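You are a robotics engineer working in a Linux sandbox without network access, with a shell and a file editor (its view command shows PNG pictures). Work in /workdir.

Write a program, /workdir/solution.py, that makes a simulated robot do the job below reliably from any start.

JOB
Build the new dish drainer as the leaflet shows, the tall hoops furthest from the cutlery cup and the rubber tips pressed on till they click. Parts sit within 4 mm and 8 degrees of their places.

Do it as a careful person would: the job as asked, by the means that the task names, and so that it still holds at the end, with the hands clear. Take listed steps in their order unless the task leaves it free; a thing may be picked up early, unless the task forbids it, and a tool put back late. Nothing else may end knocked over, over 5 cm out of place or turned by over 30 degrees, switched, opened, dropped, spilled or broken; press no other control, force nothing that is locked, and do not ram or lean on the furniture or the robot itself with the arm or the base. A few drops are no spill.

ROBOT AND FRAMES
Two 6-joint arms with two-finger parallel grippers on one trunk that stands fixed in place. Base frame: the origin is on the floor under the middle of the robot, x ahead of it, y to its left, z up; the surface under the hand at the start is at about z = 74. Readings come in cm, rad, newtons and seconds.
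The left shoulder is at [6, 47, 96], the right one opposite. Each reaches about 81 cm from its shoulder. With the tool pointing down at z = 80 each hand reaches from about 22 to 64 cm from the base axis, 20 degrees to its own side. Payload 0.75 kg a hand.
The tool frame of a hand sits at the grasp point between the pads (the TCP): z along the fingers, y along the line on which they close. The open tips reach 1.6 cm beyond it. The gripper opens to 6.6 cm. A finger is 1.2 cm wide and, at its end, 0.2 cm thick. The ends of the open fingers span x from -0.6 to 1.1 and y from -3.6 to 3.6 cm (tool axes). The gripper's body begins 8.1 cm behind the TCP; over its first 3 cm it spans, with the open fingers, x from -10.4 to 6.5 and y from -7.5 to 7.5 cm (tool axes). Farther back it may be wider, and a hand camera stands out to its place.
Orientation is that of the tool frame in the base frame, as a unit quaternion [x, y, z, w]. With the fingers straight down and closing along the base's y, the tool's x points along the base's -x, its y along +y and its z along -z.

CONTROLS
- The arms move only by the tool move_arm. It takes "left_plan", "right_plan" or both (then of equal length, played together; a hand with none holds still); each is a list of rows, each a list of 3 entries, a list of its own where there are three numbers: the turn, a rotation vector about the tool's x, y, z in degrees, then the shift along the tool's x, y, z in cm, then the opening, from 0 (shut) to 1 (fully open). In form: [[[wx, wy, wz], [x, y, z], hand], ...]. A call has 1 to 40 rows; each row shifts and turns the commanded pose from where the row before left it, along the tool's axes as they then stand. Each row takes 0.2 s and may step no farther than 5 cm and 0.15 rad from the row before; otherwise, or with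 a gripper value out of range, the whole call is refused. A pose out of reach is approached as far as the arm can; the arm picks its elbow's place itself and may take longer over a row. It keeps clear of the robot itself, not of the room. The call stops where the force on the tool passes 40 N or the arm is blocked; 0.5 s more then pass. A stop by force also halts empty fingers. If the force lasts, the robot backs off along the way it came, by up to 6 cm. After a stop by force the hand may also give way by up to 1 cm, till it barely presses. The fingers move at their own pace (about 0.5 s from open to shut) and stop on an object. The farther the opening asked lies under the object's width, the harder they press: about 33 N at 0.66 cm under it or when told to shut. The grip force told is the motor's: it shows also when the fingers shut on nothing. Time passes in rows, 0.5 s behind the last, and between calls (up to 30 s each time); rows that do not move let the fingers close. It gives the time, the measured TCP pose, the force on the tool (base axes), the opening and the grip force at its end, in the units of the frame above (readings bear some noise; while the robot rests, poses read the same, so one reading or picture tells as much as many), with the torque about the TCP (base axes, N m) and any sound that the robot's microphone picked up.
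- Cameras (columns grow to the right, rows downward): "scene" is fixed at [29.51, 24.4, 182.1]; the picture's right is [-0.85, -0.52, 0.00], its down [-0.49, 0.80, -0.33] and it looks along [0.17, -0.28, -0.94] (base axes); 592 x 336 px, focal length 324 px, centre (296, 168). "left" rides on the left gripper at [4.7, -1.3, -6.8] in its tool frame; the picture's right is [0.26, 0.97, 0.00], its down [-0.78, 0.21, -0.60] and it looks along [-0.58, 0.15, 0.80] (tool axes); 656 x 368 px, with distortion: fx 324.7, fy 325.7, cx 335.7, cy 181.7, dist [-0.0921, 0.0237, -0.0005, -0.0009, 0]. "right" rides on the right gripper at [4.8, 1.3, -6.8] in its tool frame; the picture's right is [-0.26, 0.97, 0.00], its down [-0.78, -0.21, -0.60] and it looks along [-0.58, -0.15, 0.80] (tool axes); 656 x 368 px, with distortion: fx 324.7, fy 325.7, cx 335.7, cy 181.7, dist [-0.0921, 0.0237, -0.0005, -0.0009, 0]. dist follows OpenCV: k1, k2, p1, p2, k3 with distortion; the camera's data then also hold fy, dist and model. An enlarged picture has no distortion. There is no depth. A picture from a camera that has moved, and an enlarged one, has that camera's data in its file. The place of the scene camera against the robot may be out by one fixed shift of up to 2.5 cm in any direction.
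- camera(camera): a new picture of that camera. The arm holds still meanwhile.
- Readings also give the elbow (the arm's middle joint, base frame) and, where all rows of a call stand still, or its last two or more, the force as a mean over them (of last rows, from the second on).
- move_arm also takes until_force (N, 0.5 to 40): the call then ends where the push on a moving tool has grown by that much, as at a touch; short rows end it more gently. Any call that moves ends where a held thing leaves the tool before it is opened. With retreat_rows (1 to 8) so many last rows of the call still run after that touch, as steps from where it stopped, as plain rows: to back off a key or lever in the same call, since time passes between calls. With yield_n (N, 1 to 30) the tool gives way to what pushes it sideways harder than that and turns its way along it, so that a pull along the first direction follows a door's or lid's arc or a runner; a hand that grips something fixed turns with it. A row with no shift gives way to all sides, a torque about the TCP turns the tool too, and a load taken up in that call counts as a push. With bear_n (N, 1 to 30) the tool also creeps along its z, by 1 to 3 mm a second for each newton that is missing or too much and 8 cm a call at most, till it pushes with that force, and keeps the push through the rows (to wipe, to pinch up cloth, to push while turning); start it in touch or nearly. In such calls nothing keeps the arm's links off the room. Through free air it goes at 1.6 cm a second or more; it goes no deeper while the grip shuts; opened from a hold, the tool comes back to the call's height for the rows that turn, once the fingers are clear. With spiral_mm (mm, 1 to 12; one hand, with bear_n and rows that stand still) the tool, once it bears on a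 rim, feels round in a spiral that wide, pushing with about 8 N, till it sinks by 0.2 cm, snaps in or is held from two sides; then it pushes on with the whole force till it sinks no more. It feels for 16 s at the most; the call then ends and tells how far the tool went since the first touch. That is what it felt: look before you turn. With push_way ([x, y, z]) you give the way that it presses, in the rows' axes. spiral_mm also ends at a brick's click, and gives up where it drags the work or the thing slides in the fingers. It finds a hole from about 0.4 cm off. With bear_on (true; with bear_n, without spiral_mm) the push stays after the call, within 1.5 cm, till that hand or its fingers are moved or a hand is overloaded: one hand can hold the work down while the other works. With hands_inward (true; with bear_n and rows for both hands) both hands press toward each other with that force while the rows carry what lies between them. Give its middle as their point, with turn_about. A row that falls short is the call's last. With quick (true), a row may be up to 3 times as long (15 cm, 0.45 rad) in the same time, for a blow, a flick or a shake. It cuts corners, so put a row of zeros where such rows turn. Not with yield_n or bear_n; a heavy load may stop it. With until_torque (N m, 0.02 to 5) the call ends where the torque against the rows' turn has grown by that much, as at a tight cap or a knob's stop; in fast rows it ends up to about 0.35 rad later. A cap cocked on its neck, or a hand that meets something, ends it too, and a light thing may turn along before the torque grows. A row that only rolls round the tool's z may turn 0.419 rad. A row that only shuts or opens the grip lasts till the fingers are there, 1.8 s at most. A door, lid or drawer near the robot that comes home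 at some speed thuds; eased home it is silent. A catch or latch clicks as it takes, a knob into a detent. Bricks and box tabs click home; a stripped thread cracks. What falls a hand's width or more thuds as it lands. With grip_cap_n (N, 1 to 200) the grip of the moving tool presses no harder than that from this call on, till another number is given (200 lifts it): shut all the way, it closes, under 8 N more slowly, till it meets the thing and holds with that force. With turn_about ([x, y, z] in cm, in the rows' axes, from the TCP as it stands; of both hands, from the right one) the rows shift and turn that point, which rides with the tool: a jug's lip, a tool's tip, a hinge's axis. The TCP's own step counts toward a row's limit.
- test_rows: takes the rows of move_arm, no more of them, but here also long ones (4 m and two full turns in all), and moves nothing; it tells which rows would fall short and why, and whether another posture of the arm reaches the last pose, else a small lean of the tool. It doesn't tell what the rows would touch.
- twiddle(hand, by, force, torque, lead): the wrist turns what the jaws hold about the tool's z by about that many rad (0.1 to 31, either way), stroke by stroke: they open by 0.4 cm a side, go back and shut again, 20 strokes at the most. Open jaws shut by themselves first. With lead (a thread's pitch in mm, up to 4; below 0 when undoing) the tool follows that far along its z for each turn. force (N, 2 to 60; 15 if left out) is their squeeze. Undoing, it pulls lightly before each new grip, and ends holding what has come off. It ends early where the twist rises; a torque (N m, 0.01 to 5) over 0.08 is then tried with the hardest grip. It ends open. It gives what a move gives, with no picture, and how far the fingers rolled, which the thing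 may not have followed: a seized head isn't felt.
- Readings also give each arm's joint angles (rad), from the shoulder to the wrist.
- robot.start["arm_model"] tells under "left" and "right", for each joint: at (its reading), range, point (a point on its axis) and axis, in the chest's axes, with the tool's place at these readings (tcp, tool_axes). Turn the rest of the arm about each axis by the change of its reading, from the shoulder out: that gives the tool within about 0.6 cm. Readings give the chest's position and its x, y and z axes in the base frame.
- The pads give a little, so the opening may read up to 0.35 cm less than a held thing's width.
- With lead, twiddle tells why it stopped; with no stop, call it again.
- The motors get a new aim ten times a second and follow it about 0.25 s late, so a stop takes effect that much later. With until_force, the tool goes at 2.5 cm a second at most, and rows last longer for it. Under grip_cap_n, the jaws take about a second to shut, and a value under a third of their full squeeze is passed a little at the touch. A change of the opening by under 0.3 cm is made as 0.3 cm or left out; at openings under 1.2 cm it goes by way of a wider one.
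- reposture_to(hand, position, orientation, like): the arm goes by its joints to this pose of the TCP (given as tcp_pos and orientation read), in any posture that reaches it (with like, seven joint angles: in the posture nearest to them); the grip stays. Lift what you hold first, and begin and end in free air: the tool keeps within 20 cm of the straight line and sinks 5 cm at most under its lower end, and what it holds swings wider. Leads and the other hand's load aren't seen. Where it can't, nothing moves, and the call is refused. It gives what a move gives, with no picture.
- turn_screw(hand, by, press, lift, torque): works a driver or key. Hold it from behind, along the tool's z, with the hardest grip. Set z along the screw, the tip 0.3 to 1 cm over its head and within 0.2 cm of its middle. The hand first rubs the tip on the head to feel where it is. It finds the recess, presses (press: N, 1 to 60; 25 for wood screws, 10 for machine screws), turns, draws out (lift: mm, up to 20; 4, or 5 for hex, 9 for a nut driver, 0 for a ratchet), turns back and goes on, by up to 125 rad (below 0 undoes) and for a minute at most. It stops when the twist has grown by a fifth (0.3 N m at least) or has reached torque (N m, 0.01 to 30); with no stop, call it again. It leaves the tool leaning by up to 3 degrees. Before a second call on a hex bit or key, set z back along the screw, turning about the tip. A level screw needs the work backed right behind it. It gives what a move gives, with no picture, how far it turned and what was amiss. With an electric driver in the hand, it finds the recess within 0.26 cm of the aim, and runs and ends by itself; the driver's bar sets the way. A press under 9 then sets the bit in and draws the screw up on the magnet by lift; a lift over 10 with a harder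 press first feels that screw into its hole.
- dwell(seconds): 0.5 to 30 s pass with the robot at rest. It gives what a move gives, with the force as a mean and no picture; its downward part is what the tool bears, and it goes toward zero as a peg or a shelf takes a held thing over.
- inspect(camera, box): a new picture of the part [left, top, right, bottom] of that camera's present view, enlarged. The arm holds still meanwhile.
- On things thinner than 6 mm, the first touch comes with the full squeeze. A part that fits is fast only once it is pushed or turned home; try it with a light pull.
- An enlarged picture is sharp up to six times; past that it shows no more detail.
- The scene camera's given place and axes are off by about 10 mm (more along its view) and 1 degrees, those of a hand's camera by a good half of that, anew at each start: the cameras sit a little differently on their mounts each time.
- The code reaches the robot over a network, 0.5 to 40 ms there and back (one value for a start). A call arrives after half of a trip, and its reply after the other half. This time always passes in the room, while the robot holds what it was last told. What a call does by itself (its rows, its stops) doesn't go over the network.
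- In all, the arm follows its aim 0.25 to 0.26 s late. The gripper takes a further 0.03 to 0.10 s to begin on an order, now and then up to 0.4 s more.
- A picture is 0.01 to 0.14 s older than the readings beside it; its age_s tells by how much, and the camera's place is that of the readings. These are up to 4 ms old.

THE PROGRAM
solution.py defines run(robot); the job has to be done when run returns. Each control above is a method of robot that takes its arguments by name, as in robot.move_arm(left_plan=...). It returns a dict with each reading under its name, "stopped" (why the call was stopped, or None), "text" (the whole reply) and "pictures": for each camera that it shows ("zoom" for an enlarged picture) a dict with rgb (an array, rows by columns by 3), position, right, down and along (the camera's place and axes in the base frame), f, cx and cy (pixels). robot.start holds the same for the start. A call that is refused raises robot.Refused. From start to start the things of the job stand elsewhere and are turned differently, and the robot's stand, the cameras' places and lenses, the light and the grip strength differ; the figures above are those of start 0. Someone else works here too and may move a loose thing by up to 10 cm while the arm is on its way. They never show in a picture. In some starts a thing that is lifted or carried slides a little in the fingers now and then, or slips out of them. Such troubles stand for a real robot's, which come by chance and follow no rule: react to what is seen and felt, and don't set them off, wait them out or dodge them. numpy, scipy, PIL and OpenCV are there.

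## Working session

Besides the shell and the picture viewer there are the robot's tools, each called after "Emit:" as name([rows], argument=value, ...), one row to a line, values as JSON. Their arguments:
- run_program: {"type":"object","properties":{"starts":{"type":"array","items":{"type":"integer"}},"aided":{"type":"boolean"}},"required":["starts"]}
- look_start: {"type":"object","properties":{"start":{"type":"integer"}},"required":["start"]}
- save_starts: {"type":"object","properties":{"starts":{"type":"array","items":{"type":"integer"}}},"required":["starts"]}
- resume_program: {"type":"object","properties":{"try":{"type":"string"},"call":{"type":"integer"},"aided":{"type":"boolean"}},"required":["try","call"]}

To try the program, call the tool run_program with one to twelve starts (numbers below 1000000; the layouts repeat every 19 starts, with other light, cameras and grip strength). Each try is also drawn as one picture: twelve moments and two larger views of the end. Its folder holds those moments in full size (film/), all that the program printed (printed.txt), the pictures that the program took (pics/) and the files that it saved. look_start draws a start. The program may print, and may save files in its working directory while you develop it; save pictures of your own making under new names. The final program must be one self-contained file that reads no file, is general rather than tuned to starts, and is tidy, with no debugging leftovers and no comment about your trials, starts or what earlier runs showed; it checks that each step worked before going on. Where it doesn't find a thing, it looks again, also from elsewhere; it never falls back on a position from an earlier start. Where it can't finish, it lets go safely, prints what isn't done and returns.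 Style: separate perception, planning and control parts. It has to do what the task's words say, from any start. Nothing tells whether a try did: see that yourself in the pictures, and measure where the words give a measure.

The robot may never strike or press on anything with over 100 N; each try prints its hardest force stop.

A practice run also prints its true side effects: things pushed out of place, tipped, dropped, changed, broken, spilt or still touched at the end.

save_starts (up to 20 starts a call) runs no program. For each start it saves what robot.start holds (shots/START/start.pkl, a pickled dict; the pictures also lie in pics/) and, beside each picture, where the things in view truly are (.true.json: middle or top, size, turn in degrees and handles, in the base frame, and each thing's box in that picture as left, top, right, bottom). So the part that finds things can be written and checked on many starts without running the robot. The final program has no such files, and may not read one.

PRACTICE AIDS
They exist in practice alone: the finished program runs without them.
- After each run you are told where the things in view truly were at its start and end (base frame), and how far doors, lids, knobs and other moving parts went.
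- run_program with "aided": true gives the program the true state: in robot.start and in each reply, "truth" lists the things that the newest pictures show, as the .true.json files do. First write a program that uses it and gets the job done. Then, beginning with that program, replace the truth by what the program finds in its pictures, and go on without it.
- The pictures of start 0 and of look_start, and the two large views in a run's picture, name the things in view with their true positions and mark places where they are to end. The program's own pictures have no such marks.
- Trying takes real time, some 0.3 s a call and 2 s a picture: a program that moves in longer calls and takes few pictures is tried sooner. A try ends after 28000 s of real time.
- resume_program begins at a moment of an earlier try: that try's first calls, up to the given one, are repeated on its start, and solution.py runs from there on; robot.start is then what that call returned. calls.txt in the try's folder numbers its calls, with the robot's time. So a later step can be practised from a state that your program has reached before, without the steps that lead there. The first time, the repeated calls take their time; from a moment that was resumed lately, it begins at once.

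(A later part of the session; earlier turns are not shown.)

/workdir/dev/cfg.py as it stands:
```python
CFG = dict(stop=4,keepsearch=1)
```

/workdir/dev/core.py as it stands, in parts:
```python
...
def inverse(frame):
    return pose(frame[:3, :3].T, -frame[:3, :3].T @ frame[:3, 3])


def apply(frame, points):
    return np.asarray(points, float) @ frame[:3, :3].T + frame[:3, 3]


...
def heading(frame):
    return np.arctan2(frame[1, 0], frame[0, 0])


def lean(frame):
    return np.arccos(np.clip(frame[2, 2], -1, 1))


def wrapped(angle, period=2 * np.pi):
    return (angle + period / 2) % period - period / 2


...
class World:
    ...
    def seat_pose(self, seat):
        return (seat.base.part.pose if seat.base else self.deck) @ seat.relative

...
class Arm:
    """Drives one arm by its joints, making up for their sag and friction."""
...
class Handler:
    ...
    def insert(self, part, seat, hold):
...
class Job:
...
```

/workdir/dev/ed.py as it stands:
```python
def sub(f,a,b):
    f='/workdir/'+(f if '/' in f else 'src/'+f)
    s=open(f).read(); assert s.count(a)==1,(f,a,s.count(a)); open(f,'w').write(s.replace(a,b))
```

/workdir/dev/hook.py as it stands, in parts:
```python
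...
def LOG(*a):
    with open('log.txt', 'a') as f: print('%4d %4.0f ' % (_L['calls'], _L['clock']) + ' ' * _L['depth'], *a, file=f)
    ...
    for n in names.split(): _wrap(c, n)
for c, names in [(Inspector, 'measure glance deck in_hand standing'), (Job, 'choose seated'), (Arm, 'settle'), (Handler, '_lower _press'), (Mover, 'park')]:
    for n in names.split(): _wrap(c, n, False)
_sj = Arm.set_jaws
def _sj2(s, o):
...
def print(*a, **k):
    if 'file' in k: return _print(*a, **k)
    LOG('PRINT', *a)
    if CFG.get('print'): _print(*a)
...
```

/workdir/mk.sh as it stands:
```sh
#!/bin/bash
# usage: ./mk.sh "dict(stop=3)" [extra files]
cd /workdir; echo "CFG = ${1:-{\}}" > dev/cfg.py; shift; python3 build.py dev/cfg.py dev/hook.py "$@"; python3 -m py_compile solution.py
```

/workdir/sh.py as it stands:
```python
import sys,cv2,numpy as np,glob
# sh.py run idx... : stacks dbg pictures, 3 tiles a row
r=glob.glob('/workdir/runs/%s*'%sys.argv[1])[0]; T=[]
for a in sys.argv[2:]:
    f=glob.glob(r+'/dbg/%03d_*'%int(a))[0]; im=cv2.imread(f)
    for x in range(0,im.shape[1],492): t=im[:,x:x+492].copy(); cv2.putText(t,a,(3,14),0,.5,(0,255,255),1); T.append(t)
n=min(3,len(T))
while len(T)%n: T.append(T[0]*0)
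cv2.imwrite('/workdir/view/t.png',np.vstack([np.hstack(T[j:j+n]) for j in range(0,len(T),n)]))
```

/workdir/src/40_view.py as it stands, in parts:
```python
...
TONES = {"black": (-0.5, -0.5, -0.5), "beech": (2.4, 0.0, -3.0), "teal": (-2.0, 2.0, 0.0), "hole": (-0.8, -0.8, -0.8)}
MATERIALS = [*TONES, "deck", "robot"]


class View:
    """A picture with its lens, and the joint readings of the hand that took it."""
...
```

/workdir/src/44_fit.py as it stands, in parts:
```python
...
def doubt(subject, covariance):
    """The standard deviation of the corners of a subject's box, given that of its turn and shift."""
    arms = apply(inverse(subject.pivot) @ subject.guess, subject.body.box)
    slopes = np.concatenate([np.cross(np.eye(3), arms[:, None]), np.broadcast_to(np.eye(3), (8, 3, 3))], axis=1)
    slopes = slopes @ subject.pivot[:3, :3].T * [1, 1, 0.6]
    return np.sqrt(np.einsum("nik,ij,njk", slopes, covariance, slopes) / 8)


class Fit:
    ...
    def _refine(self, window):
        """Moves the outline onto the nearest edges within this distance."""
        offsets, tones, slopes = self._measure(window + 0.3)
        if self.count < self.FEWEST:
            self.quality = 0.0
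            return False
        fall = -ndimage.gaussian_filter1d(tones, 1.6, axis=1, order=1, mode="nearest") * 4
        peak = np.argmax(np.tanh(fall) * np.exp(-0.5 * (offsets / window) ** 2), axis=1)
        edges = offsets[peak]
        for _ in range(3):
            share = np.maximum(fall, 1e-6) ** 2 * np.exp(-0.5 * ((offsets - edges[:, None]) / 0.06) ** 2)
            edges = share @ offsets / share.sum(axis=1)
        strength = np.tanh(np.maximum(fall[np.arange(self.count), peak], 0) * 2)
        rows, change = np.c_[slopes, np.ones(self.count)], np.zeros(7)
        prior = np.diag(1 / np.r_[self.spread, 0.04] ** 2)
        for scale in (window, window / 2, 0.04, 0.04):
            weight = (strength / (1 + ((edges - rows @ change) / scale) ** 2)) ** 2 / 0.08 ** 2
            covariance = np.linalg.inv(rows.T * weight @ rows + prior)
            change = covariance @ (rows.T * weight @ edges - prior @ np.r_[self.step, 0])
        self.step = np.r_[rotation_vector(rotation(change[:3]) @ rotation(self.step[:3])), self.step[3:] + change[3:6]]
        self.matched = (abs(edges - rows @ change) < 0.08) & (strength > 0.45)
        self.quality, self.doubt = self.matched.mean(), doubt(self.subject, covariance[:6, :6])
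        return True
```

View /workdir/view/t.png

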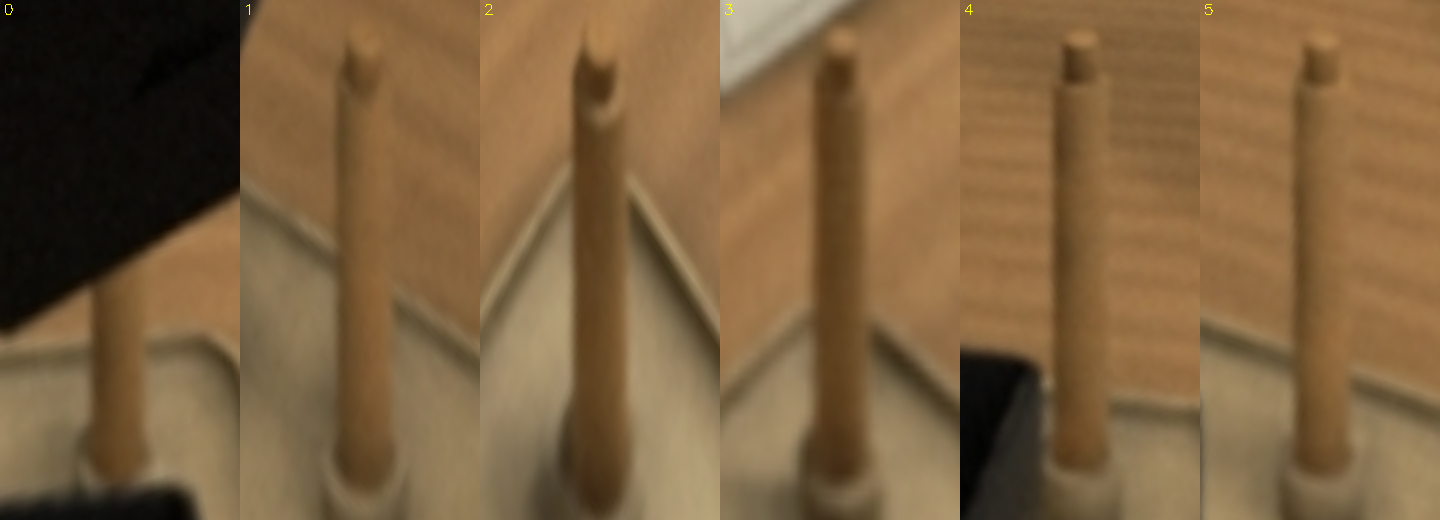

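```bash
cd /workdir; python3 - <<'E'
import sys; sys.path.insert(0,'dev')
from ed import sub
sub('40_view.py','''MATERIALS = [*TONES, "deck", "robot"]
''','''MATERIALS = [*TONES, "deck", "robot"]
# The share of each material's outline that can be expected to show; beech is much like the table.
SHOWING = np.array([1.0, 0.55, 1.0, 1.0])
''')
sub('44_fit.py','''        self.quality, self.doubt = self.matched.mean(), doubt(self.subject, covariance[:6, :6])
''','''        self.quality = self.matched.sum() / sum(SHOWING[outline.kinds].sum() for outline in self.outlines)
        self.doubt = doubt(self.subject, covariance[:6, :6])
''')
E
./mk.sh "dict(stop=4,keepsearch=1)"
```

```text
(no output)
```

Emit:
run_program(starts=[5])

```text
start 5: the program ran to its end; ended at 430 s after 222 calls; force stops 0; side effects: none; picture: runs/022_start5/film.png
truly, at the start (base frame, cm): drainer deck middle [40.9, -3.0, 75.5], turned -91.0 degrees; tall plate hoop middle [50.0, 40.0, 79.3], turned -90.0 degrees; tall plate hoop middle [34.7, 31.3, 79.3], turned -90.0 degrees; tall plate hoop middle [50.1, 31.4, 79.3], turned -90.0 degrees; tall plate hoop middle [34.6, 39.9, 79.3], turned -90.0 degrees; low saucer hoop middle [50.0, 35.7, 77.6], turned -90.0 degrees; low saucer hoop middle [34.7, 27.0, 77.6], turned -90.0 degrees; low saucer hoop middle [50.1, 27.1, 77.6], turned -90.0 degrees; low saucer hoop middle [34.6, 35.6, 77.6], turned -90.0 degrees; beech drainer handle middle [50.1, 22.8, 77.4], turned -90.0 degrees; beech drainer handle middle [34.7, 22.7, 77.4], turned -90.0 degrees; beech glass post middle [52.2, -28.9, 80.4], turned -93.0 degrees; beech glass post middle [51.9, -34.4, 80.4], turned -93.0 degrees; beech glass post middle [51.7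, -39.9, 80.4], turned -93.0 degrees; black cutlery cup middle [39.8, -30.3, 78.4], turned -93.0 degrees; teal cutlery divider middle [44.7, -42.6, 79.3], turned -93.0 degrees
truly, at the end (base frame, cm): drainer deck middle [40.9, -3.0, 75.5], turned -91.0 degrees; tall plate hoop middle [50.0, 40.0, 79.3], turned -90.0 degrees; tall plate hoop middle [37.1, 6.8, 80.3], turned 89.0 degrees; tall plate hoop middle [50.1, 31.4, 79.3], turned -90.0 degrees; tall plate hoop middle [37.1, 9.6, 80.3], turned 89.0 degrees; low saucer hoop middle [50.0, 35.7, 77.6], turned -90.0 degrees; low saucer hoop middle [34.7, 27.0, 77.6], turned -90.0 degrees; low saucer hoop middle [50.1, 27.1, 77.6], turned -90.0 degrees; low saucer hoop middle [34.6, 35.6, 77.6], turned -90.0 degrees; beech drainer handle middle [40.5, -18.9, 78.4], turned 89.0 degrees; beech drainer handle middle [41.3, 13.0, 78.4], turned 89.0 degrees; beech glass post middle [52.2, -28.9, 80.4], turned -93.0 degrees; beech glass post middle [51.9, -34.4, 80.4], turned -93.0 degrees; beech glass post middle [51.7, -39.9, 80.4], turned -93.0 degrees; black cutlery cup middle [39.8, -30.3, 78.4], turned -93.0 degrees; teal cutlery divider middle [44.7, -42.6, 79.3], turned -93.0 degrees
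```

```bash
cd /workdir/runs/022_start5; sed -n '15,200p' log.txt | cut -c1-170
```

```text
  76  160  cal 11111111111110110110111 table 74.06 [41.08 -2.84 74.06 h-91 l0.0] [ 0.4  0.1  0.2 -1.7 -0.4  1.5] [ 1.4  0.1 -0.1 -3.7 -0.7 -4.1]
  76  160  ==== seat 0 handle real 66
  76  160  = choose seat handle -> handle[34.83 22.77 74.48 h1 l0.3] plan 0.0 l(0.0,0.0,5.0 p0 l0 c0.0) insert l(0.0,0.0,5.0 p0 l0 c0.0) 
  76  160  > pick handle[34.83 22.77 74.48 h1 l0.3] l(0.0,0.0,5.0 p0 l0 c0.0)
  80  171   = glance handle[34.85 22.76 74.48 h-179 l0.2] ->  fit q1.58 n70 v1 d0.132 step [ 0.1 -0.2  0.1] [ 0. -0.  0.] 001_glance
  82  173   = settle 0.10 -> 0.05 
  84  176   = settle 0.12 -> 0.06 
  85  177   gripped left 1.37
  86  178  = choose seat handle -> handle[35.01 22.63 77.07 h-179 l0.4] plan 0.0 l(-0.0,-0.0,5.0 p0 l0 c0.0) insert l(-0.0,-0.0,5.0 p0 l0 c0.0) 
  86  178  > insert handle[35.01 22.63 77.07 h-179 l0.4] seat handle l(-0.0,-0.0,5.0 p0 l0 c0.0)
  89  191    = measure right 0.80 ->  fit q0.98 n131 v1 d0.034 step [-0.  0. -0.] [0.02 0.03 0.01] 002_measure
  89  191   = deck right -> 0.05 
  94  200    = measure right ->  fit q1.00 n219 v2 d0.042 step [ 1.4 -0.1  0.4] [-0.07 -0.08  0.03] 003_measure
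  94  200   = in_hand handle[41.29 13.43 78.92 h-2 l1.5] ->  
 101  206    = settle 0.06 -> 0.11 
 103  208   = _lower handle[41.40 13.09 75.42 h-1 l0.2] -> -0.04 
 108  218    = measure right ->  fit q1.13 n245 v2 d0.060 step [ 0.6 -0.1 -0.1] [ 0.04 -0.05  0.13] 004_measure
 108  218   = standing handle[41.44 13.11 75.58 h-1 l0.6] ->  
 108  218  = seated seat handle -> True 
 108  218  ==== seat 1 handle real 93
 108  218  = choose seat handle -> handle[50.25 22.89 74.54 h-179 l0.2] plan 2.2 l(3.0,0.0,5.0 p45 l0 c0.2) pass r(-1.5,0.0,5.0 p29 l0 c0.0) 
 108  218  > pick handle[50.25 22.89 74.54 h-179 l0.2] l(3.0,0.0,5.0 p45 l0 c0.2)
 111  226   = glance handle[50.26 22.87 74.55 h-180 l0.1] ->  fit q0.73 n77 v1 d0.169 step [0.  0.1 0.5] [-0.02 -0.03  0.  ] 005_glance
 114  229   = settle 0.10 -> 0.06 
 115  230   = settle 0.12 -> 0.04 
 116  231   gripped left 1.44
 118  235  = choose seat handle -> handle[50.37 22.95 81.86 h-180 l0.4] plan 2.1 l(2.9,-0.0,5.0 p45 l0 c0.0) pass r(-1.5,0.0,5.0 p29 l0 c0.0) 
 118  235  > hand_over handle[50.37 22.95 81.86 h-180 l0.4] r(-1.5,0.0,5.0 p29 l0 c0.0)
 119  239   = park right ->  
 124  255    = measure right ->  fit q1.14 n225 v2 d0.044 step [ 1.   2.7 -0.3] [ 0.02 -0.01 -0.05] 006_measure
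 124  255   = in_hand handle[45.51 0.48 91.60 h93 l19.1] ->  
 130  262   = settle 0.10 -> 0.08 
 131  264   = settle 0.12 -> 0.03 
 132  265   gripped right 1.46
 134  268  = choose seat handle -> handle[45.51 0.48 91.60 h93 l19.1] plan 0.4 r(-1.5,-0.0,5.0 p30 l0 c0.0) insert r(-1.5,-0.0,5.0 p30 l0 c0.0) 
 134  268  > insert handle[45.51 0.48 91.60 h93 l19.1] seat handle r(-1.5,-0.0,5.0 p30 l0 c0.0)
 139  284    = measure left 0.80 ->  fit q0.98 n137 v1 d0.034 step [-0. -0.  0.] [ 0.01  0.01 -0.01] 007_measure
 139  284   = deck left -> 0.02 
 144  290    = measure left ->  fit q1.03 n178 v2 d0.050 step [-5.3 -0.7 -3.8] [-0.19  0.18  0.02] 008_measure
 144  290   = in_hand handle[40.55 -19.47 78.95 h-0 l6.5] ->  
 151  296    = settle 0.06 -> 0.16 
 153  299   = _lower handle[40.80 -18.83 75.37 h-1 l0.1] -> -0.09 
 162  319    = measure left ->  fit q1.06 n388 v3 d0.057 step [-1.4  0.  -0.2] [-0.    0.04  0.02] 009_measure
 162  319   = standing handle[40.76 -18.79 75.48 h-1 l1.4] ->  
 162  319  = seated seat handle -> True 
 162  319  ==== seat 2 tall hoop real 143
 162  319  = choose seat tall hoop -> tall hoop[34.73 40.03 74.43 h1 l0.3] plan 0.0 l(0.0,0.0,9.3 p0 l0 c0.0) insert l(0.0,0.0,9.3 p0 l0 c0.0) 
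 162  319  > pick tall hoop[34.73 40.03 74.43 h1 l0.3] l(0.0,0.0,9.3 p0 l0 c0.0)
 166  327   = glance tall hoop[34.75 39.96 74.43 h-180 l0.3] ->  fit q1.00 n64 v1 d0.127 step [ 0.2 -0.1  0.2] [-0.   -0.03 -0.  ] 010_glance
 167  329   = settle 0.10 -> 0.09 
 169  331   = settle 0.12 -> 0.06 
 170  332   gripped left 0.29
 171  334  = choose seat tall hoop -> tall hoop[34.71 40.03 76.93 h-179 l0.2] plan 0.0 l(-0.1,0.1,9.3 p0 l0 c0.0) insert l(-0.1,0.1,9.3 p0 l0 c0.0) 
 171  334  > insert tall hoop[34.71 40.03 76.93 h-179 l0.2] seat tall hoop l(-0.1,0.1,9.3 p0 l0 c0.0)
 176  347    = measure right 0.80 ->  fit q1.00 n137 v1 d0.035 step [-0.  0. -0.] [ 0.02  0.01 -0.01] 011_measure
 176  347   = deck right -> 0.03 
 181  355    = measure right ->  fit q0.95 n304 v2 d0.035 step [0.6 2.3 0.3] [-0.02 -0.26  0.05] 012_measure
 181  355   = in_hand tall hoop[37.62 10.09 79.10 h-2 l2.5] ->  
 186  359    = settle 0.06 -> 0.05 
 188  362   = _lower tall hoop[37.36 9.72 75.33 h-1 l0.3] -> -0.12 
 194  378    = measure right ->  fit q0.99 n319 v2 d0.033 step [ 0.  -0.2  0. ] [ 0.03 -0.04 -0.03] 013_measure
 194  378   = standing tall hoop[37.36 9.70 75.43 h-1 l0.2] ->  
 194  378  = seated seat tall hoop -> True 
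 194  378  ==== seat 3 tall hoop real 172
 194  378  = choose seat tall hoop -> tall hoop[34.80 31.41 74.42 h0 l0.3] plan 0.1 l(0.0,0.0,9.3 p0 l0 c0.0) insert l(0.0,0.0,9.3 p0 l0 c0.1) 
 194  378  > pick tall hoop[34.80 31.41 74.42 h0 l0.3] l(0.0,0.0,9.3 p0 l0 c0.0)
 197  381   = glance tall hoop[34.83 31.48 74.42 h0 l0.5] ->  fit q1.00 n48 v1 d0.176 step [ 0.2 -0.   0. ] [ 0.03 -0.04  0.  ] 014_glance
 199  383   = settle 0.10 -> 0.07 
 200  384   = settle 0.12 -> 0.09 
 201  385   gripped left 0.29
 202  387  = choose seat tall hoop -> tall hoop[34.85 31.58 76.91 h1 l0.6] plan 0.1 l(-0.1,0.1,9.2 p0 l0 c0.0) insert l(-0.1,0.1,9.2 p0 l0 c0.1) 
 202  387  > insert tall hoop[34.85 31.58 76.91 h1 l0.6] seat tall hoop l(-0.1,0.1,9.2 p0 l0 c0.1)
 203  392   = park right ->  
 207  404    = measure right 0.80 ->  fit q0.98 n123 v1 d0.037 step [-0.   0.  -0.1] [-0.01  0.01  0.01] 015_measure
 207  404   = deck right -> 0.03 
 212  416    = measure right ->  fit q0.89 n275 v2 d0.037 step [-2.1  0.5  0.6] [-0.03  0.1   0.07] 016_measure
 212  416   = in_hand tall hoop[37.34 7.46 79.08 h178 l2.2] ->  
 215  419    = settle 0.06 -> 0.06 
 217  422   = _lower tall hoop[37.31 7.00 75.32 h179 l0.1] -> -0.14 
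 222  430    = measure right ->  fit q0.96 n310 v2 d0.039 step [-2.9  0.1  0. ] [-0.04 -0.01 -0.03] 017_measure
 222  430   = standing tall hoop[37.32 7.14 75.42 h179 l2.9] ->  
 222  430  = seated seat tall hoop -> True 
 222  430  END real 199
```

```bash
cd /workdir; python3 - <<'E'
import sys; sys.path.insert(0,'dev')
from ed import sub
sub('dev/hook.py','''_sj = Arm.set_jaws''','''_se = Job.seated
def _se2(s, seat):
    p = seat.part; g = s.world.seat_pose(seat); r = inverse(g) @ p.pose
    LOG('SEATED', p.kind.name, (apply(r, p.body.middle) - p.body.middle).round(2), 'lean %.1f' % np.degrees(lean(r)), 'turn %.1f' % np.degrees(wrapped(heading(r), np.pi)) if p.kind.turns == 2 else '')
    return _se(s, seat)
Job.seated = _se2
_sj = Arm.set_jaws''')
sub('dev/hook.py',"(Job, 'choose seated')","(Job, 'choose')")
E
cat > lg.py <<'E'
import sys,glob,re
# lg.py run [-q] : one line a seat, and all troubles
for r in sorted(sum([glob.glob('/workdir/runs/%s*'%a) for a in sys.argv[1:] if a[0]!='-'],[])):
    print('##',r.split('/')[-1]); cur=''; odd=False
    def flush():
        global cur,odd
        if cur and (odd or '-q' not in sys.argv): print(cur)
        cur=''; odd=False
    for l in open(r+'/log.txt'):
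        l=l.rstrip(); t=l[10:].strip(); call=l[:4].strip()
        if t.startswith('==== seat'): flush(); cur=t[10:].split(' real')[0]+':'
        elif t.startswith('> '): cur+=' '+t.split()[1][:4]+(re.findall(r' ([lr])\(',t) or [''])[0].upper()
        elif t.startswith('= _lower'): cur+=' low'+t.split('->')[1].strip()
        elif t.startswith('SEATED'): cur+=' '+t[t.index('['):]
        elif t.startswith('= measure') and 'fit q' in t and float(re.search(r'fit q([\d.]+)',t)[1])<.55: cur+=' (q%s %s)'%(re.search(r'fit q([\d.]+)',t)[1],t.split()[-1][:3])
        elif t.startswith('!!') and 'click' in t and 'stopped' not in t and 'leant' not in t: cur+=' CLICK'
        elif t.startswith(('PRINT','!!','REFUSED','Traceback')) or 'Error' in l: cur+='\n    @%s %s\n   '%(call,t[:230] or l[:200]); odd=True
        elif t.startswith('find') and t.endswith('_find'): cur+='\n    @%s %s\n   '%(call,t[:100]+' '+t[-8:]); odd=True
        elif t.startswith('END'): flush(); print(l)
    flush()
E
./mk.sh "dict(keepsearch=1)"
```

```text
(no output)
```

Emit:
run_program(starts=[5,4])

```text
start 5: the program ran to its end; ended at 1564 s after 842 calls; force stops 0; side effects: none; picture: runs/023_start5/film.png
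truly, at the start (base frame, cm): drainer deck middle [40.9, -3.0, 75.5], turned -91.0 degrees; tall plate hoop middle [50.0, 40.0, 79.3], turned -90.0 degrees; tall plate hoop middle [34.7, 31.3, 79.3], turned -90.0 degrees; tall plate hoop middle [50.1, 31.4, 79.3], turned -90.0 degrees; tall plate hoop middle [34.6, 39.9, 79.3], turned -90.0 degrees; low saucer hoop middle [50.0, 35.7, 77.6], turned -90.0 degrees; low saucer hoop middle [34.7, 27.0, 77.6], turned -90.0 degrees; low saucer hoop middle [50.1, 27.1, 77.6], turned -90.0 degrees; low saucer hoop middle [34.6, 35.6, 77.6], turned -90.0 degrees; beech drainer handle middle [50.1, 22.8, 77.4], turned -90.0 degrees; beech drainer handle middle [34.7, 22.7, 77.4], turned -90.0 degrees; beech glass post middle [52.2, -28.9, 80.4], turned -93.0 degrees; beech glass post middle [51.9, -34.4, 80.4], turned -93.0 degrees; beech glass post middle [51.7, -39.9, 80.4], turned -93.0 degrees; black cutlery cup middle [39.8, -30.3, 78.4], turned -93.0 degrees; teal cutlery divider middle [44.7, -42.6, 79.3], turned -93.0 degrees
truly, at the end (base frame, cm): drainer deck middle [40.9, -3.0, 75.5], turned -91.0 degrees; tall plate hoop middle [37.0, 4.2, 80.3], turned 89.0 degrees; tall plate hoop middle [37.1, 7.0, 80.3], turned 89.0 degrees; tall plate hoop middle [37.0, 1.6, 80.3], turned 89.0 degrees; tall plate hoop middle [37.2, 9.6, 80.3], turned 89.0 degrees; low saucer hoop middle [36.9, -0.8, 78.6], turned -91.0 degrees; low saucer hoop middle [36.8, -6.0, 78.6], turned 89.0 degrees; low saucer hoop middle [36.7, -8.6, 78.6], turned -91.0 degrees; low saucer hoop middle [36.8, -3.4, 78.6], turned 89.0 degrees; beech drainer handle middle [40.5, -19.0, 78.4], turned 89.0 degrees; beech drainer handle middle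 [41.2, 13.0, 78.4], turned 89.0 degrees; beech glass post middle [49.0, -7.2, 81.4], turned -68.0 degrees; beech glass post middle [49.4, 7.8, 81.4], turned -146.0 degrees; beech glass post middle [49.2, 0.3, 81.4], turned 166.0 degrees; black cutlery cup middle [43.4, -33.2, 78.4], turned -92.0 degrees; black sponge dish middle [47.4, -14.2, 76.7], turned -91.0 degrees
olution.py", line 2185, in run
    else: _run(robot)
          ~~~~^^^^^^^
  File "solution.py", line 2029, in run
    Job(robot).run()
    ~~~~~~~~~~~~~~^^
  File "solution.py", line 2019, in run
    self.build()
    ~~~~~~~~~~^^
  File "solution.py", line 2023, in build
    self.fill(seat)
    ~~~~~~~~~^^^^^^
  File "solution.py", line 2170, in _fill2
    LOG('==== seat', k, seat.kind.name, 'real %.0f' % (time.time() - _L['t0'])); _fill(s, seat)
                                                                                 ~~~~~^^^^^^^^^
  File "solution.py", line 2012, in fill
    raise Trouble(f"the {seat.kind.name} could not be put in")
<run_path>.Trouble: the cup could not be put in

start 4: the program ran to its end; ended at 1359 s after 715 calls; force stops 0; side effects: none; picture: runs/023_start4/film.png
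truly, at the start (base frame, cm): drainer deck middle [47.7, 0.1, 75.5], turned -93.0 degrees; tall plate hoop middle [51.8, 44.7, 79.3], turned -92.0 degrees; tall plate hoop middle [36.2, 36.6, 79.3], turned -92.0 degrees; tall plate hoop middle [51.6, 36.2, 79.3], turned -92.0 degrees; tall plate hoop middle [36.4, 45.2, 79.3], turned -92.0 degrees; low saucer hoop middle [51.7, 40.4, 77.6], turned -92.0 degrees; low saucer hoop middle [36.0, 32.3, 77.6], turned -92.0 degrees; low saucer hoop middle [51.4, 31.9, 77.6], turned -92.0 degrees; low saucer hoop middle [36.3, 40.9, 77.6], turned -92.0 degrees; beech drainer handle middle [51.3, 27.6, 77.4], turned -92.0 degrees; beech drainer handle middle [35.9, 28.0, 77.4], turned -92.0 degrees; beech glass post middle [57.1, -23.8, 80.4], turned -90.0 degrees; beech glass post middle [57.1, -29.3, 80.4], turned -90.0 degrees; beech glass post middle [57.1, -34.8, 80.4], turned -90.0 degrees; black cutlery cup middle [44.8, -25.8, 78.4], turned -90.0 degrees; teal cutlery divider middle [50.3, -37.8, 79.3], turned -90.0 degrees
truly, at the end (base frame, cm): drainer deck middle [47.7, 0.1, 75.5], turned -93.0 degrees; tall plate hoop middle [43.9, 5.0, 80.3], turned -93.0 degrees; tall plate hoop middle [44.3, 12.7, 80.3], turned -93.0 degrees; tall plate hoop middle [44.0, 7.6, 80.3], turned 88.0 degrees; tall plate hoop middle [44.2, 9.9, 80.3], turned -93.0 degrees; low saucer hoop middle [43.9, 2.4, 78.6], turned 87.0 degrees; low saucer hoop middle [43.7, -2.7, 78.6], turned 87.0 degrees; low saucer hoop middle [43.7, -0.2, 78.6], turned 88.0 degrees; beech drainer handle middle [47.1, -15.9, 78.4], turned 87.0 degrees; beech drainer handle middle [48.4, 15.9, 78.4], turned 87.0 degrees; beech glass post middle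 [56.1, 3.2, 81.4], turned 10.0 degrees; beech glass post middle [55.8, -3.8, 81.5], turned -78.0 degrees; beech glass post middle [56.5, 10.7, 81.4], turned -112.0 degrees; black cutlery cup middle [44.8, -25.8, 78.4], turned -90.0 degrees; black sponge dish middle [41.3, -37.8, 75.7], turned -90.0 degrees; teal rubber tip middle [56.1, 3.2, 87.4], turned 1.0 degrees
 ~~~~~~~~~~~~^^^^^^
  File "solution.py", line 1995, in advance
    self.handler.insert(part, seat, plan.second)
    ~~~~~~~~~~~~~~~~~~~^^^^^^^^^^^^^^^^^^^^^^^^^
  File "solution.py", line 2089, in g
    try: r = f(self, *a, **k)
             ~^^^^^^^^^^^^^^^
  File "solution.py", line 1935, in insert
    self.inspector.standing(observer, part, 0 if part.kind is TIP else part.kind.depth + 0.1)
    ~~~~~~~~~~~~~~~~~~~~~~~^^^^^^^^^^^^^^^^^^^^^^^^^^^^^^^^^^^^^^^^^^^^^^^^^^^^^^^^^^^^^^^^^^
  File "solution.py", line 2089, in g
    try: r = f(self, *a, **k)
             ~^^^^^^^^^^^^^^^
  File "solution.py", line 1774, in standing
    raise Lost(part)
<run_path>.Lost: the tip is not where it was
```

```bash
cd /workdir; python3 lg.py 023 | cut -c1-200 | head -120
```

```text
## 023_start4
 cali surv
0 handle: pickL inseL low-0.33 [ 0.08 -0.13  0.1 ] lean 2.7 turn -0.1
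1 handle: pickL handR
    @127 PRINT Trying again: the right arm finds no free way.
    handR inseR low-0.15 [0.02 0.03 0.15] lean 0.1 turn -0.2
2 tall hoop: pickL inseL low-0.12 [ 0.09 -0.01  0.02] lean 0.1 turn -0.1
3 tall hoop: pickL inseL low-0.20 [-0.02 -0.17  0.03] lean 2.1 turn -0.1
4 tall hoop: pickL inseL low-0.32 [-0.07  0.01  0.02] lean 0.3 turn 0.3
5 tall hoop: pickL inseL low-0.28 [-0.09  0.01  0.  ] lean 0.3 turn -0.1
6 low hoop: pickL inseL low-0.21 [ 0.06 -0.07  0.02] lean 0.8 turn 0.1
7 low hoop: pickL inseL low-0.20 [ 0.01 -0.01  0.01] lean 0.2 turn -0.0
8 low hoop: pickL inseL low-0.10 [ 0.04 -0.07 -0.01] lean 0.3 turn 0.1
9 low hoop: pickL inseL low-0.26 [-0.04 -0.14  0.01] lean 3.0 turn 0.0
10 post: pickR inseR low-0.29 [-0.06  0.12  0.05] lean 0.2
11 post: pickR handL inseL low-0.13 [ 0.09 -0.    0.03] lean 0.1
12 post: pickR inseR low-0.20 [ 0.05 -0.    0.05] lean 0.2
13 tip: pickR inseR low1.01
    @589 !! move_arm None heard: snap
   
    @593 PRINT no click
    [0.06 0.01 0.09] lean 0.2
14 tip: pickR set_R pickL inseL low0.64
    @659 !! move_arm None heard: snap
   
    @663 PRINT no click
    [-0.02  0.03  0.02] lean 0.2
15 tip: pickR inseR low0.68
    @705 !! move_arm None heard: thud
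   
    @706 PRINT no click
    (q0.05 070)
    @715 Traceback (most recent call last):
   
 715 1359  END real 713
## 023_start5
 cali surv
0 handle: pickL inseL low-0.03 [ 0.05 -0.02  0.09] lean 0.3 turn -0.0
1 handle: pickL handR inseR low1.47
    @150 PRINT Trying again: the handle did not go in.
    inseR low-0.17 [ 0.06 -0.11  0.1 ] lean 1.0 turn 0.1
2 tall hoop: pickL inseL low-0.02 [ 0.06  0.02 -0.01] lean 0.2 turn 0.0
3 tall hoop: pickL inseL low-0.25 [-0.01 -0.02  0.02] lean 0.2 turn 0.0
4 tall hoop: pickL inseL low-0.29 [-0.06 -0.14  0.01] lean 1.7 turn 0.1
5 tall hoop: pickL inseL low-0.37 [-0.01 -0.25 -0.02] lean 3.3 turn -0.1
6 low hoop: pickL inseL low-0.13 [ 0.   -0.05  0.05] lean 0.1 turn -0.0
7 low hoop: pickL inseL low-0.16 [-0.08 -0.04 -0.01] lean 0.2 turn 0.1
8 low hoop: pickL inseL low-0.10 [ 0.02 -0.04 -0.07] lean 0.4 turn -0.1
9 low hoop: pickL inseL low1.14
    @432 PRINT Trying again: the low hoop did not go in.
    inseL low-0.28 [-0.07 -0.05 -0.  ] lean 0.3 turn -0.0
10 post: pickR inseR low0.05 [ 0.05 -0.01  0.  ] lean 0.2
11 post: pickR inseR low-0.16 [ 0.02 -0.06  0.02] lean 0.2
12 post: pickR inseR low-0.34 [-0.02 -0.02  0.03] lean 0.2
13 tip: pickR inseR low0.74
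    @605 !! move_arm None heard: snap
   
    @609 PRINT no click
    [-0.   -0.04 -0.05] lean 0.6
14 tip: pickR inseR low0.57
    @648 !! move_arm None heard: snap
   
    @652 PRINT no click
    [-0.02 -0.03 -0.04] lean 0.5
15 tip: pickR inseR low0.93
    @684 !! move_arm None heard: snap
   
    @689 PRINT no click
    [0.01 0.05 0.02] lean 0.3
16 sponge dish: pickR inseR low-0.01 [ 0.17 -0.06 -0.06] lean 0.6 turn -0.2
17 cup: pickR
    @737 PRINT Trying again: the fingers did not close on the cup.
    pickR
    @748 PRINT Trying again: the fingers did not close on the cup.
    pickR
    @758 PRINT Trying again: the fingers did not close on the cup.
    pickR
    @767 PRINT Trying again: the fingers did not close on the cup.
    pickR
    @777 PRINT Trying again: the fingers did not close on the cup.
    pickR
    @786 PRINT Trying again: the fingers did not close on the cup.
    pickR
    @796 PRINT Trying again: the fingers did not close on the cup.
    pickR
    @805 PRINT Trying again: the fingers did not close on the cup.
    pickR
    @814 PRINT Trying again: the fingers did not close on the cup.
    pickR
    @824 PRINT Trying again: the fingers did not close on the cup.
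    pickR
    @833 PRINT Trying again: the fingers did not close on the cup.
    pickR
    @842 PRINT Trying again: the fingers did not close on the cup.
   
    @842 Traceback (most recent call last):
   
 842 1564  END real 811
```

```bash
cd /workdir/runs; grep -h -E 'bear|heard|_lower tip|in_hand tip|standing post|choose seat tip' 023_start4/log.txt | tail -42 | cut -c1-190; echo; grep -h -E 'bear|heard' 023_start5/log.txt | cut -c1-150; sed -n '/==== seat 17/,+14p' 023_start5/log.txt | cut -c1-190
```

```text
 469  925   = standing post[56.38 3.35 75.53 h-137 l0.2] ->  
 519 1016   = standing post[56.83 10.70 75.51 h-92 l0.1] ->  
 556 1077   = standing post[56.14 -4.19 75.52 h-138 l0.2] ->  
 556 1077  = choose seat tip -> tip[33.67 -23.84 74.40 h70 l0.1] plan 1.0 r(0.4,0.0,1.5 p50 l0 c0.1) insert r(0.4,0.0,1.5 p50 l0 c0.1) 
 565 1090  = choose seat tip -> tip[33.62 -23.90 76.88 h114 l0.0] plan 0.9 r(0.3,0.0,1.4 p49 l0 c0.0) insert r(0.3,0.0,1.4 p49 l0 c0.0) 
 571 1112   = standing post[56.42 3.33 75.46 h-138 l0.3] ->  
 580 1130   = in_hand tip[56.32 3.49 89.68 h-152 l0.1] ->  
 587 1136   = _lower tip[56.54 3.20 87.47 h-153 l0.8] -> 1.01 
 588 1138    bear 6 off [ 0.07 -0.05  0.56] F [-6.9, -5.9, 11.1] turn 0.5
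 589 1139    !! move_arm None heard: snap 
 589 1139    bear 12 off [ 0.03 -0.08  0.14] F [0.0, 1.5, 18.0] turn 0.5
 590 1140    bear 17 off [ 0.01 -0.13  0.13] F [5.9, 8.6, 21.6] turn 0.4
 591 1141    bear 22 off [-0.06 -0.26  0.04] F [-4.0, -5.7, 26.8] turn 0.6
 592 1142    bear 27 off [-0.12 -0.28 -0.08] F [-2.5, -1.6, 31.5] turn 0.6
 593 1146    bear 0 off [0.03 0.04 0.04] F [-1.5, -0.3, 4.0] turn 0.4
 599 1155  = choose seat tip -> tip[33.67 -34.85 74.42 h-4 l0.0] plan 3.4 r(0.0,0.0,1.7 p0 l0 c0.0) rest r(0.0,0.0,1.7 p0 l0 c0.0) 
 609 1170  = choose seat tip -> tip[33.72 -34.82 76.93 h-34 l0.1] plan 3.5 r(-0.1,0.0,1.7 p0 l0 c0.0) rest r(-0.1,0.0,1.7 p0 l0 c0.1) 
 617 1192   = in_hand tip[30.83 0.91 77.05 h27 l1.0] ->  
 624 1207  = choose seat tip -> tip[31.14 1.17 74.12 h27 l0.3] plan 0.5 l(0.2,0.0,1.7 p20 l0 c0.0) insert l(0.2,0.0,1.7 p20 l0 c0.0) 
 639 1228  = choose seat tip -> tip[31.11 1.14 80.50 h102 l0.3] plan 0.5 l(0.2,0.0,1.6 p19 l0 c0.0) insert l(0.2,0.0,1.6 p19 l0 c0.0) 
 645 1243   = standing post[56.84 10.69 75.52 h-93 l0.2] ->  
 652 1250   = in_hand tip[56.89 10.63 89.42 h117 l0.9] ->  
 657 1256   = _lower tip[56.92 10.67 87.16 h118 l0.5] -> 0.64 
 658 1257    bear 6 off [ 0.1  -0.18  0.23] F [4.6, -3.8, 13.5] turn 0.6
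 659 1258    !! move_arm None heard: snap 
 659 1258    bear 12 off [-0.04 -0.01 -0.22] F [-8.2, 5.6, 15.2] turn 0.3
 660 1259    bear 17 off [-0.01  0.   -0.23] F [-0.6, 0.7, 22.4] turn 0.1
 661 1260    bear 22 off [-0.02  0.03 -0.24] F [2.8, -1.9, 26.6] turn 0.2
 662 1261    bear 27 off [-0.22  0.25 -1.15] F [13.6, -8.4, 32.0] turn 1.2
 663 1263    bear 0 off [ 0.04 -0.1   0.03] F [0.1, -0.1, 6.3] turn 0.3
 669 1273  = choose seat tip -> tip[33.67 -29.36 74.40 h-79 l0.1] plan 0.7 r(0.3,0.0,1.6 p30 l0 c0.1) insert r(0.3,0.0,1.6 p30 l0 c0.1) 
 681 1293  = choose seat tip -> tip[33.76 -29.15 76.84 h131 l0.4] plan 0.7 r(0.3,-0.1,1.5 p29 l0 c0.0) insert r(0.3,-0.1,1.5 p29 l0 c0.1) 
 687 1309   = standing post[56.16 -4.11 75.47 h-138 l0.3] ->  
 696 1330   = in_hand tip[56.10 -4.24 89.37 h-122 l2.1] ->  
 700 1335   = _lower tip[56.07 -4.00 87.14 h-123 l0.8] -> 0.68 
 701 1336    bear 6 off [0.18 0.08 0.58] F [-6.4, -4.4, 11.0] turn 1.2
 702 1337    bear 12 off [ 0.37 -0.41  0.43] F [-8.9, -6.9, 17.1] turn 0.7
 703 1338    bear 17 off [ 0.23 -0.56 -0.5 ] F [7.8, 5.6, 21.3] turn 0.5
 704 1339    bear 22 off [ 0.12 -0.67 -1.05] F [7.0, 4.3, 16.9] turn 1.0
 705 1340    !! move_arm None heard: thud 
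 705 1340    bear 27 off [-0.51 -1.26 -4.  ] F [8.7, 6.7, 17.5] turn 4.3
 706 1342    bear 0 off [0.14 0.08 0.01] F [-8.3, -4.6, 3.0] turn 0.6

 604 1207    bear 6 off [0.04 0.22 0.29] F [-4.4, -4.3, 10.4] turn 0.6
 605 1208    !! move_arm None heard: snap 
 605 1208    bear 12 off [-0.05  0.12 -0.13] F [-5.0, -4.1, 15.4] turn 0.1
 606 1209    bear 17 off [-0.07  0.09 -0.14] F [-7.6, -6.9, 20.7] turn 0.3
 607 1210    bear 22 off [-0.09  0.08 -0.15] F [1.4, 2.2, 27.2] turn 0.4
 608 1211    bear 27 off [-0.12  0.07 -0.19] F [-0.7, -0.8, 32.6] turn 0.5
 609 1214    bear 0 off [0.05 0.11 0.05] F [-5.3, -5.8, 3.9] turn 0.2
 647 1284    bear 6 off [ 0.02 -0.02  0.16] F [3.2, 3.8, 10.5] turn 0.5
 648 1285    !! move_arm None heard: snap 
 648 1285    bear 12 off [-0.13 -0.1  -0.26] F [-2.9, -2.5, 17.8] turn 0.3
 649 1286    bear 17 off [-0.19 -0.07 -0.28] F [-1.4, -0.8, 21.6] turn 0.4
 650 1287    bear 22 off [-0.22 -0.04 -0.3 ] F [-4.3, -3.7, 27.3] turn 0.5
 651 1288    bear 27 off [-0.35 -0.13 -0.44] F [-3.9, -4.8, 31.5] turn 1.1
 652 1292    bear 0 off [0.05 0.17 0.01] F [6.6, 7.9, 5.5] turn 0.7
 684 1355    !! move_arm None heard: snap 
 684 1355    bear 6 off [0.17 0.03 0.17] F [0.6, -0.9, 10.4] turn 0.3
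 685 1356    bear 12 off [0.21 0.08 0.14] F [6.1, 5.5, 19.2] turn 0.5
 686 1357    bear 17 off [0.18 0.05 0.12] F [2.1, 2.3, 22.9] turn 0.5
 687 1358    bear 22 off [-0.06 -0.09 -0.21] F [-5.0, -5.2, 25.8] turn 0.5
 688 1358    bear 27 off [-0.4  -0.4  -1.63] F [-10.2, -8.8, 24.1] turn 2.5
 689 1360    bear 0 off [0.02 0.   0.08] F [-2.1, -1.8, 4.3] turn 0.3
 729 1438  ==== seat 17 cup real 762
 729 1438  = choose seat cup -> cup[40.21 -30.15 74.43 h177 l0.1] plan -0.0 r(0.0,0.0,7.0 p0 l0 c0.0) insert r(0.0,0.0,7.0 p0 l0 c0.0) 
 729 1438  > pick cup[40.21 -30.15 74.43 h177 l0.1] r(0.0,0.0,7.0 p0 l0 c0.0)
 733 1447   = glance cup[40.21 -30.20 74.43 h177 l0.1] ->  fit q0.55 n49 v1 d0.234 step [-0. -0.  0.] [-0.    0.05  0.  ] 074_glance
 734 1448   = settle 0.10 -> 0.10 
 735 1450   = settle 0.12 -> 0.07 
 736 1451   gripped right 0.34
 737 1453  X pick the fingers did not close on the cup 
 737 1453  PRINT Trying again: the fingers did not close on the cup.
 737 1453  = choose seat cup -> cup[40.21 -30.20 74.43 h177 l0.1] plan -0.0 r(0.0,0.0,7.0 p0 l0 c0.0) insert r(0.0,0.0,7.0 p0 l0 c0.0) 
 737 1453  > pick cup[40.21 -30.20 74.43 h177 l0.1] r(0.0,0.0,7.0 p0 l0 c0.0)
 742 1457   = glance cup[40.21 -30.19 74.43 h177 l0.1] ->  fit q0.56 n50 v1 d0.234 step [ 0. -0.  0.] [ 0.   -0.01 -0.  ] 075_glance
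 745 1460   = settle 0.10 -> 0.05 
 746 1462   = settle 0.12 -> 0.06 
 747 1463   gripped right 0.34
```

```bash
cd /workdir; grep -n 'measure' runs/023_start4/log.txt | tail -3 | cut -c1-150; python3 sh.py 023_start4 68 69 70; cp view/t.png view/a.png; python3 sh.py 023_start5 74 75 73;  python3 -c "
import cv2,numpy as np
cv2.imwrite('view/t.png',np.vstack([cv2.imread('view/a.png'),cv2.imread('view/t.png')[:276]]))"
```

```text
356: 687 1309    = measure left ->  fit q1.57 n148 v2 d0.054 step [-0.1  0.1  0. ] [-0.07 -0.05 -0.05] 068_measure
358: 696 1330    = measure left ->  fit q0.57 n61 v4 d0.127 step [ 0.4  1.5 -0.2] [ 0.17 -0.04 -0.  ] 069_measure
371: 715 1359    = measure left ->  fit q0.05 n80 v4 d0.162 step [ 0.   0.1 -0. ] [ 0.01 -0.01 -0.  ] 070_measure
```

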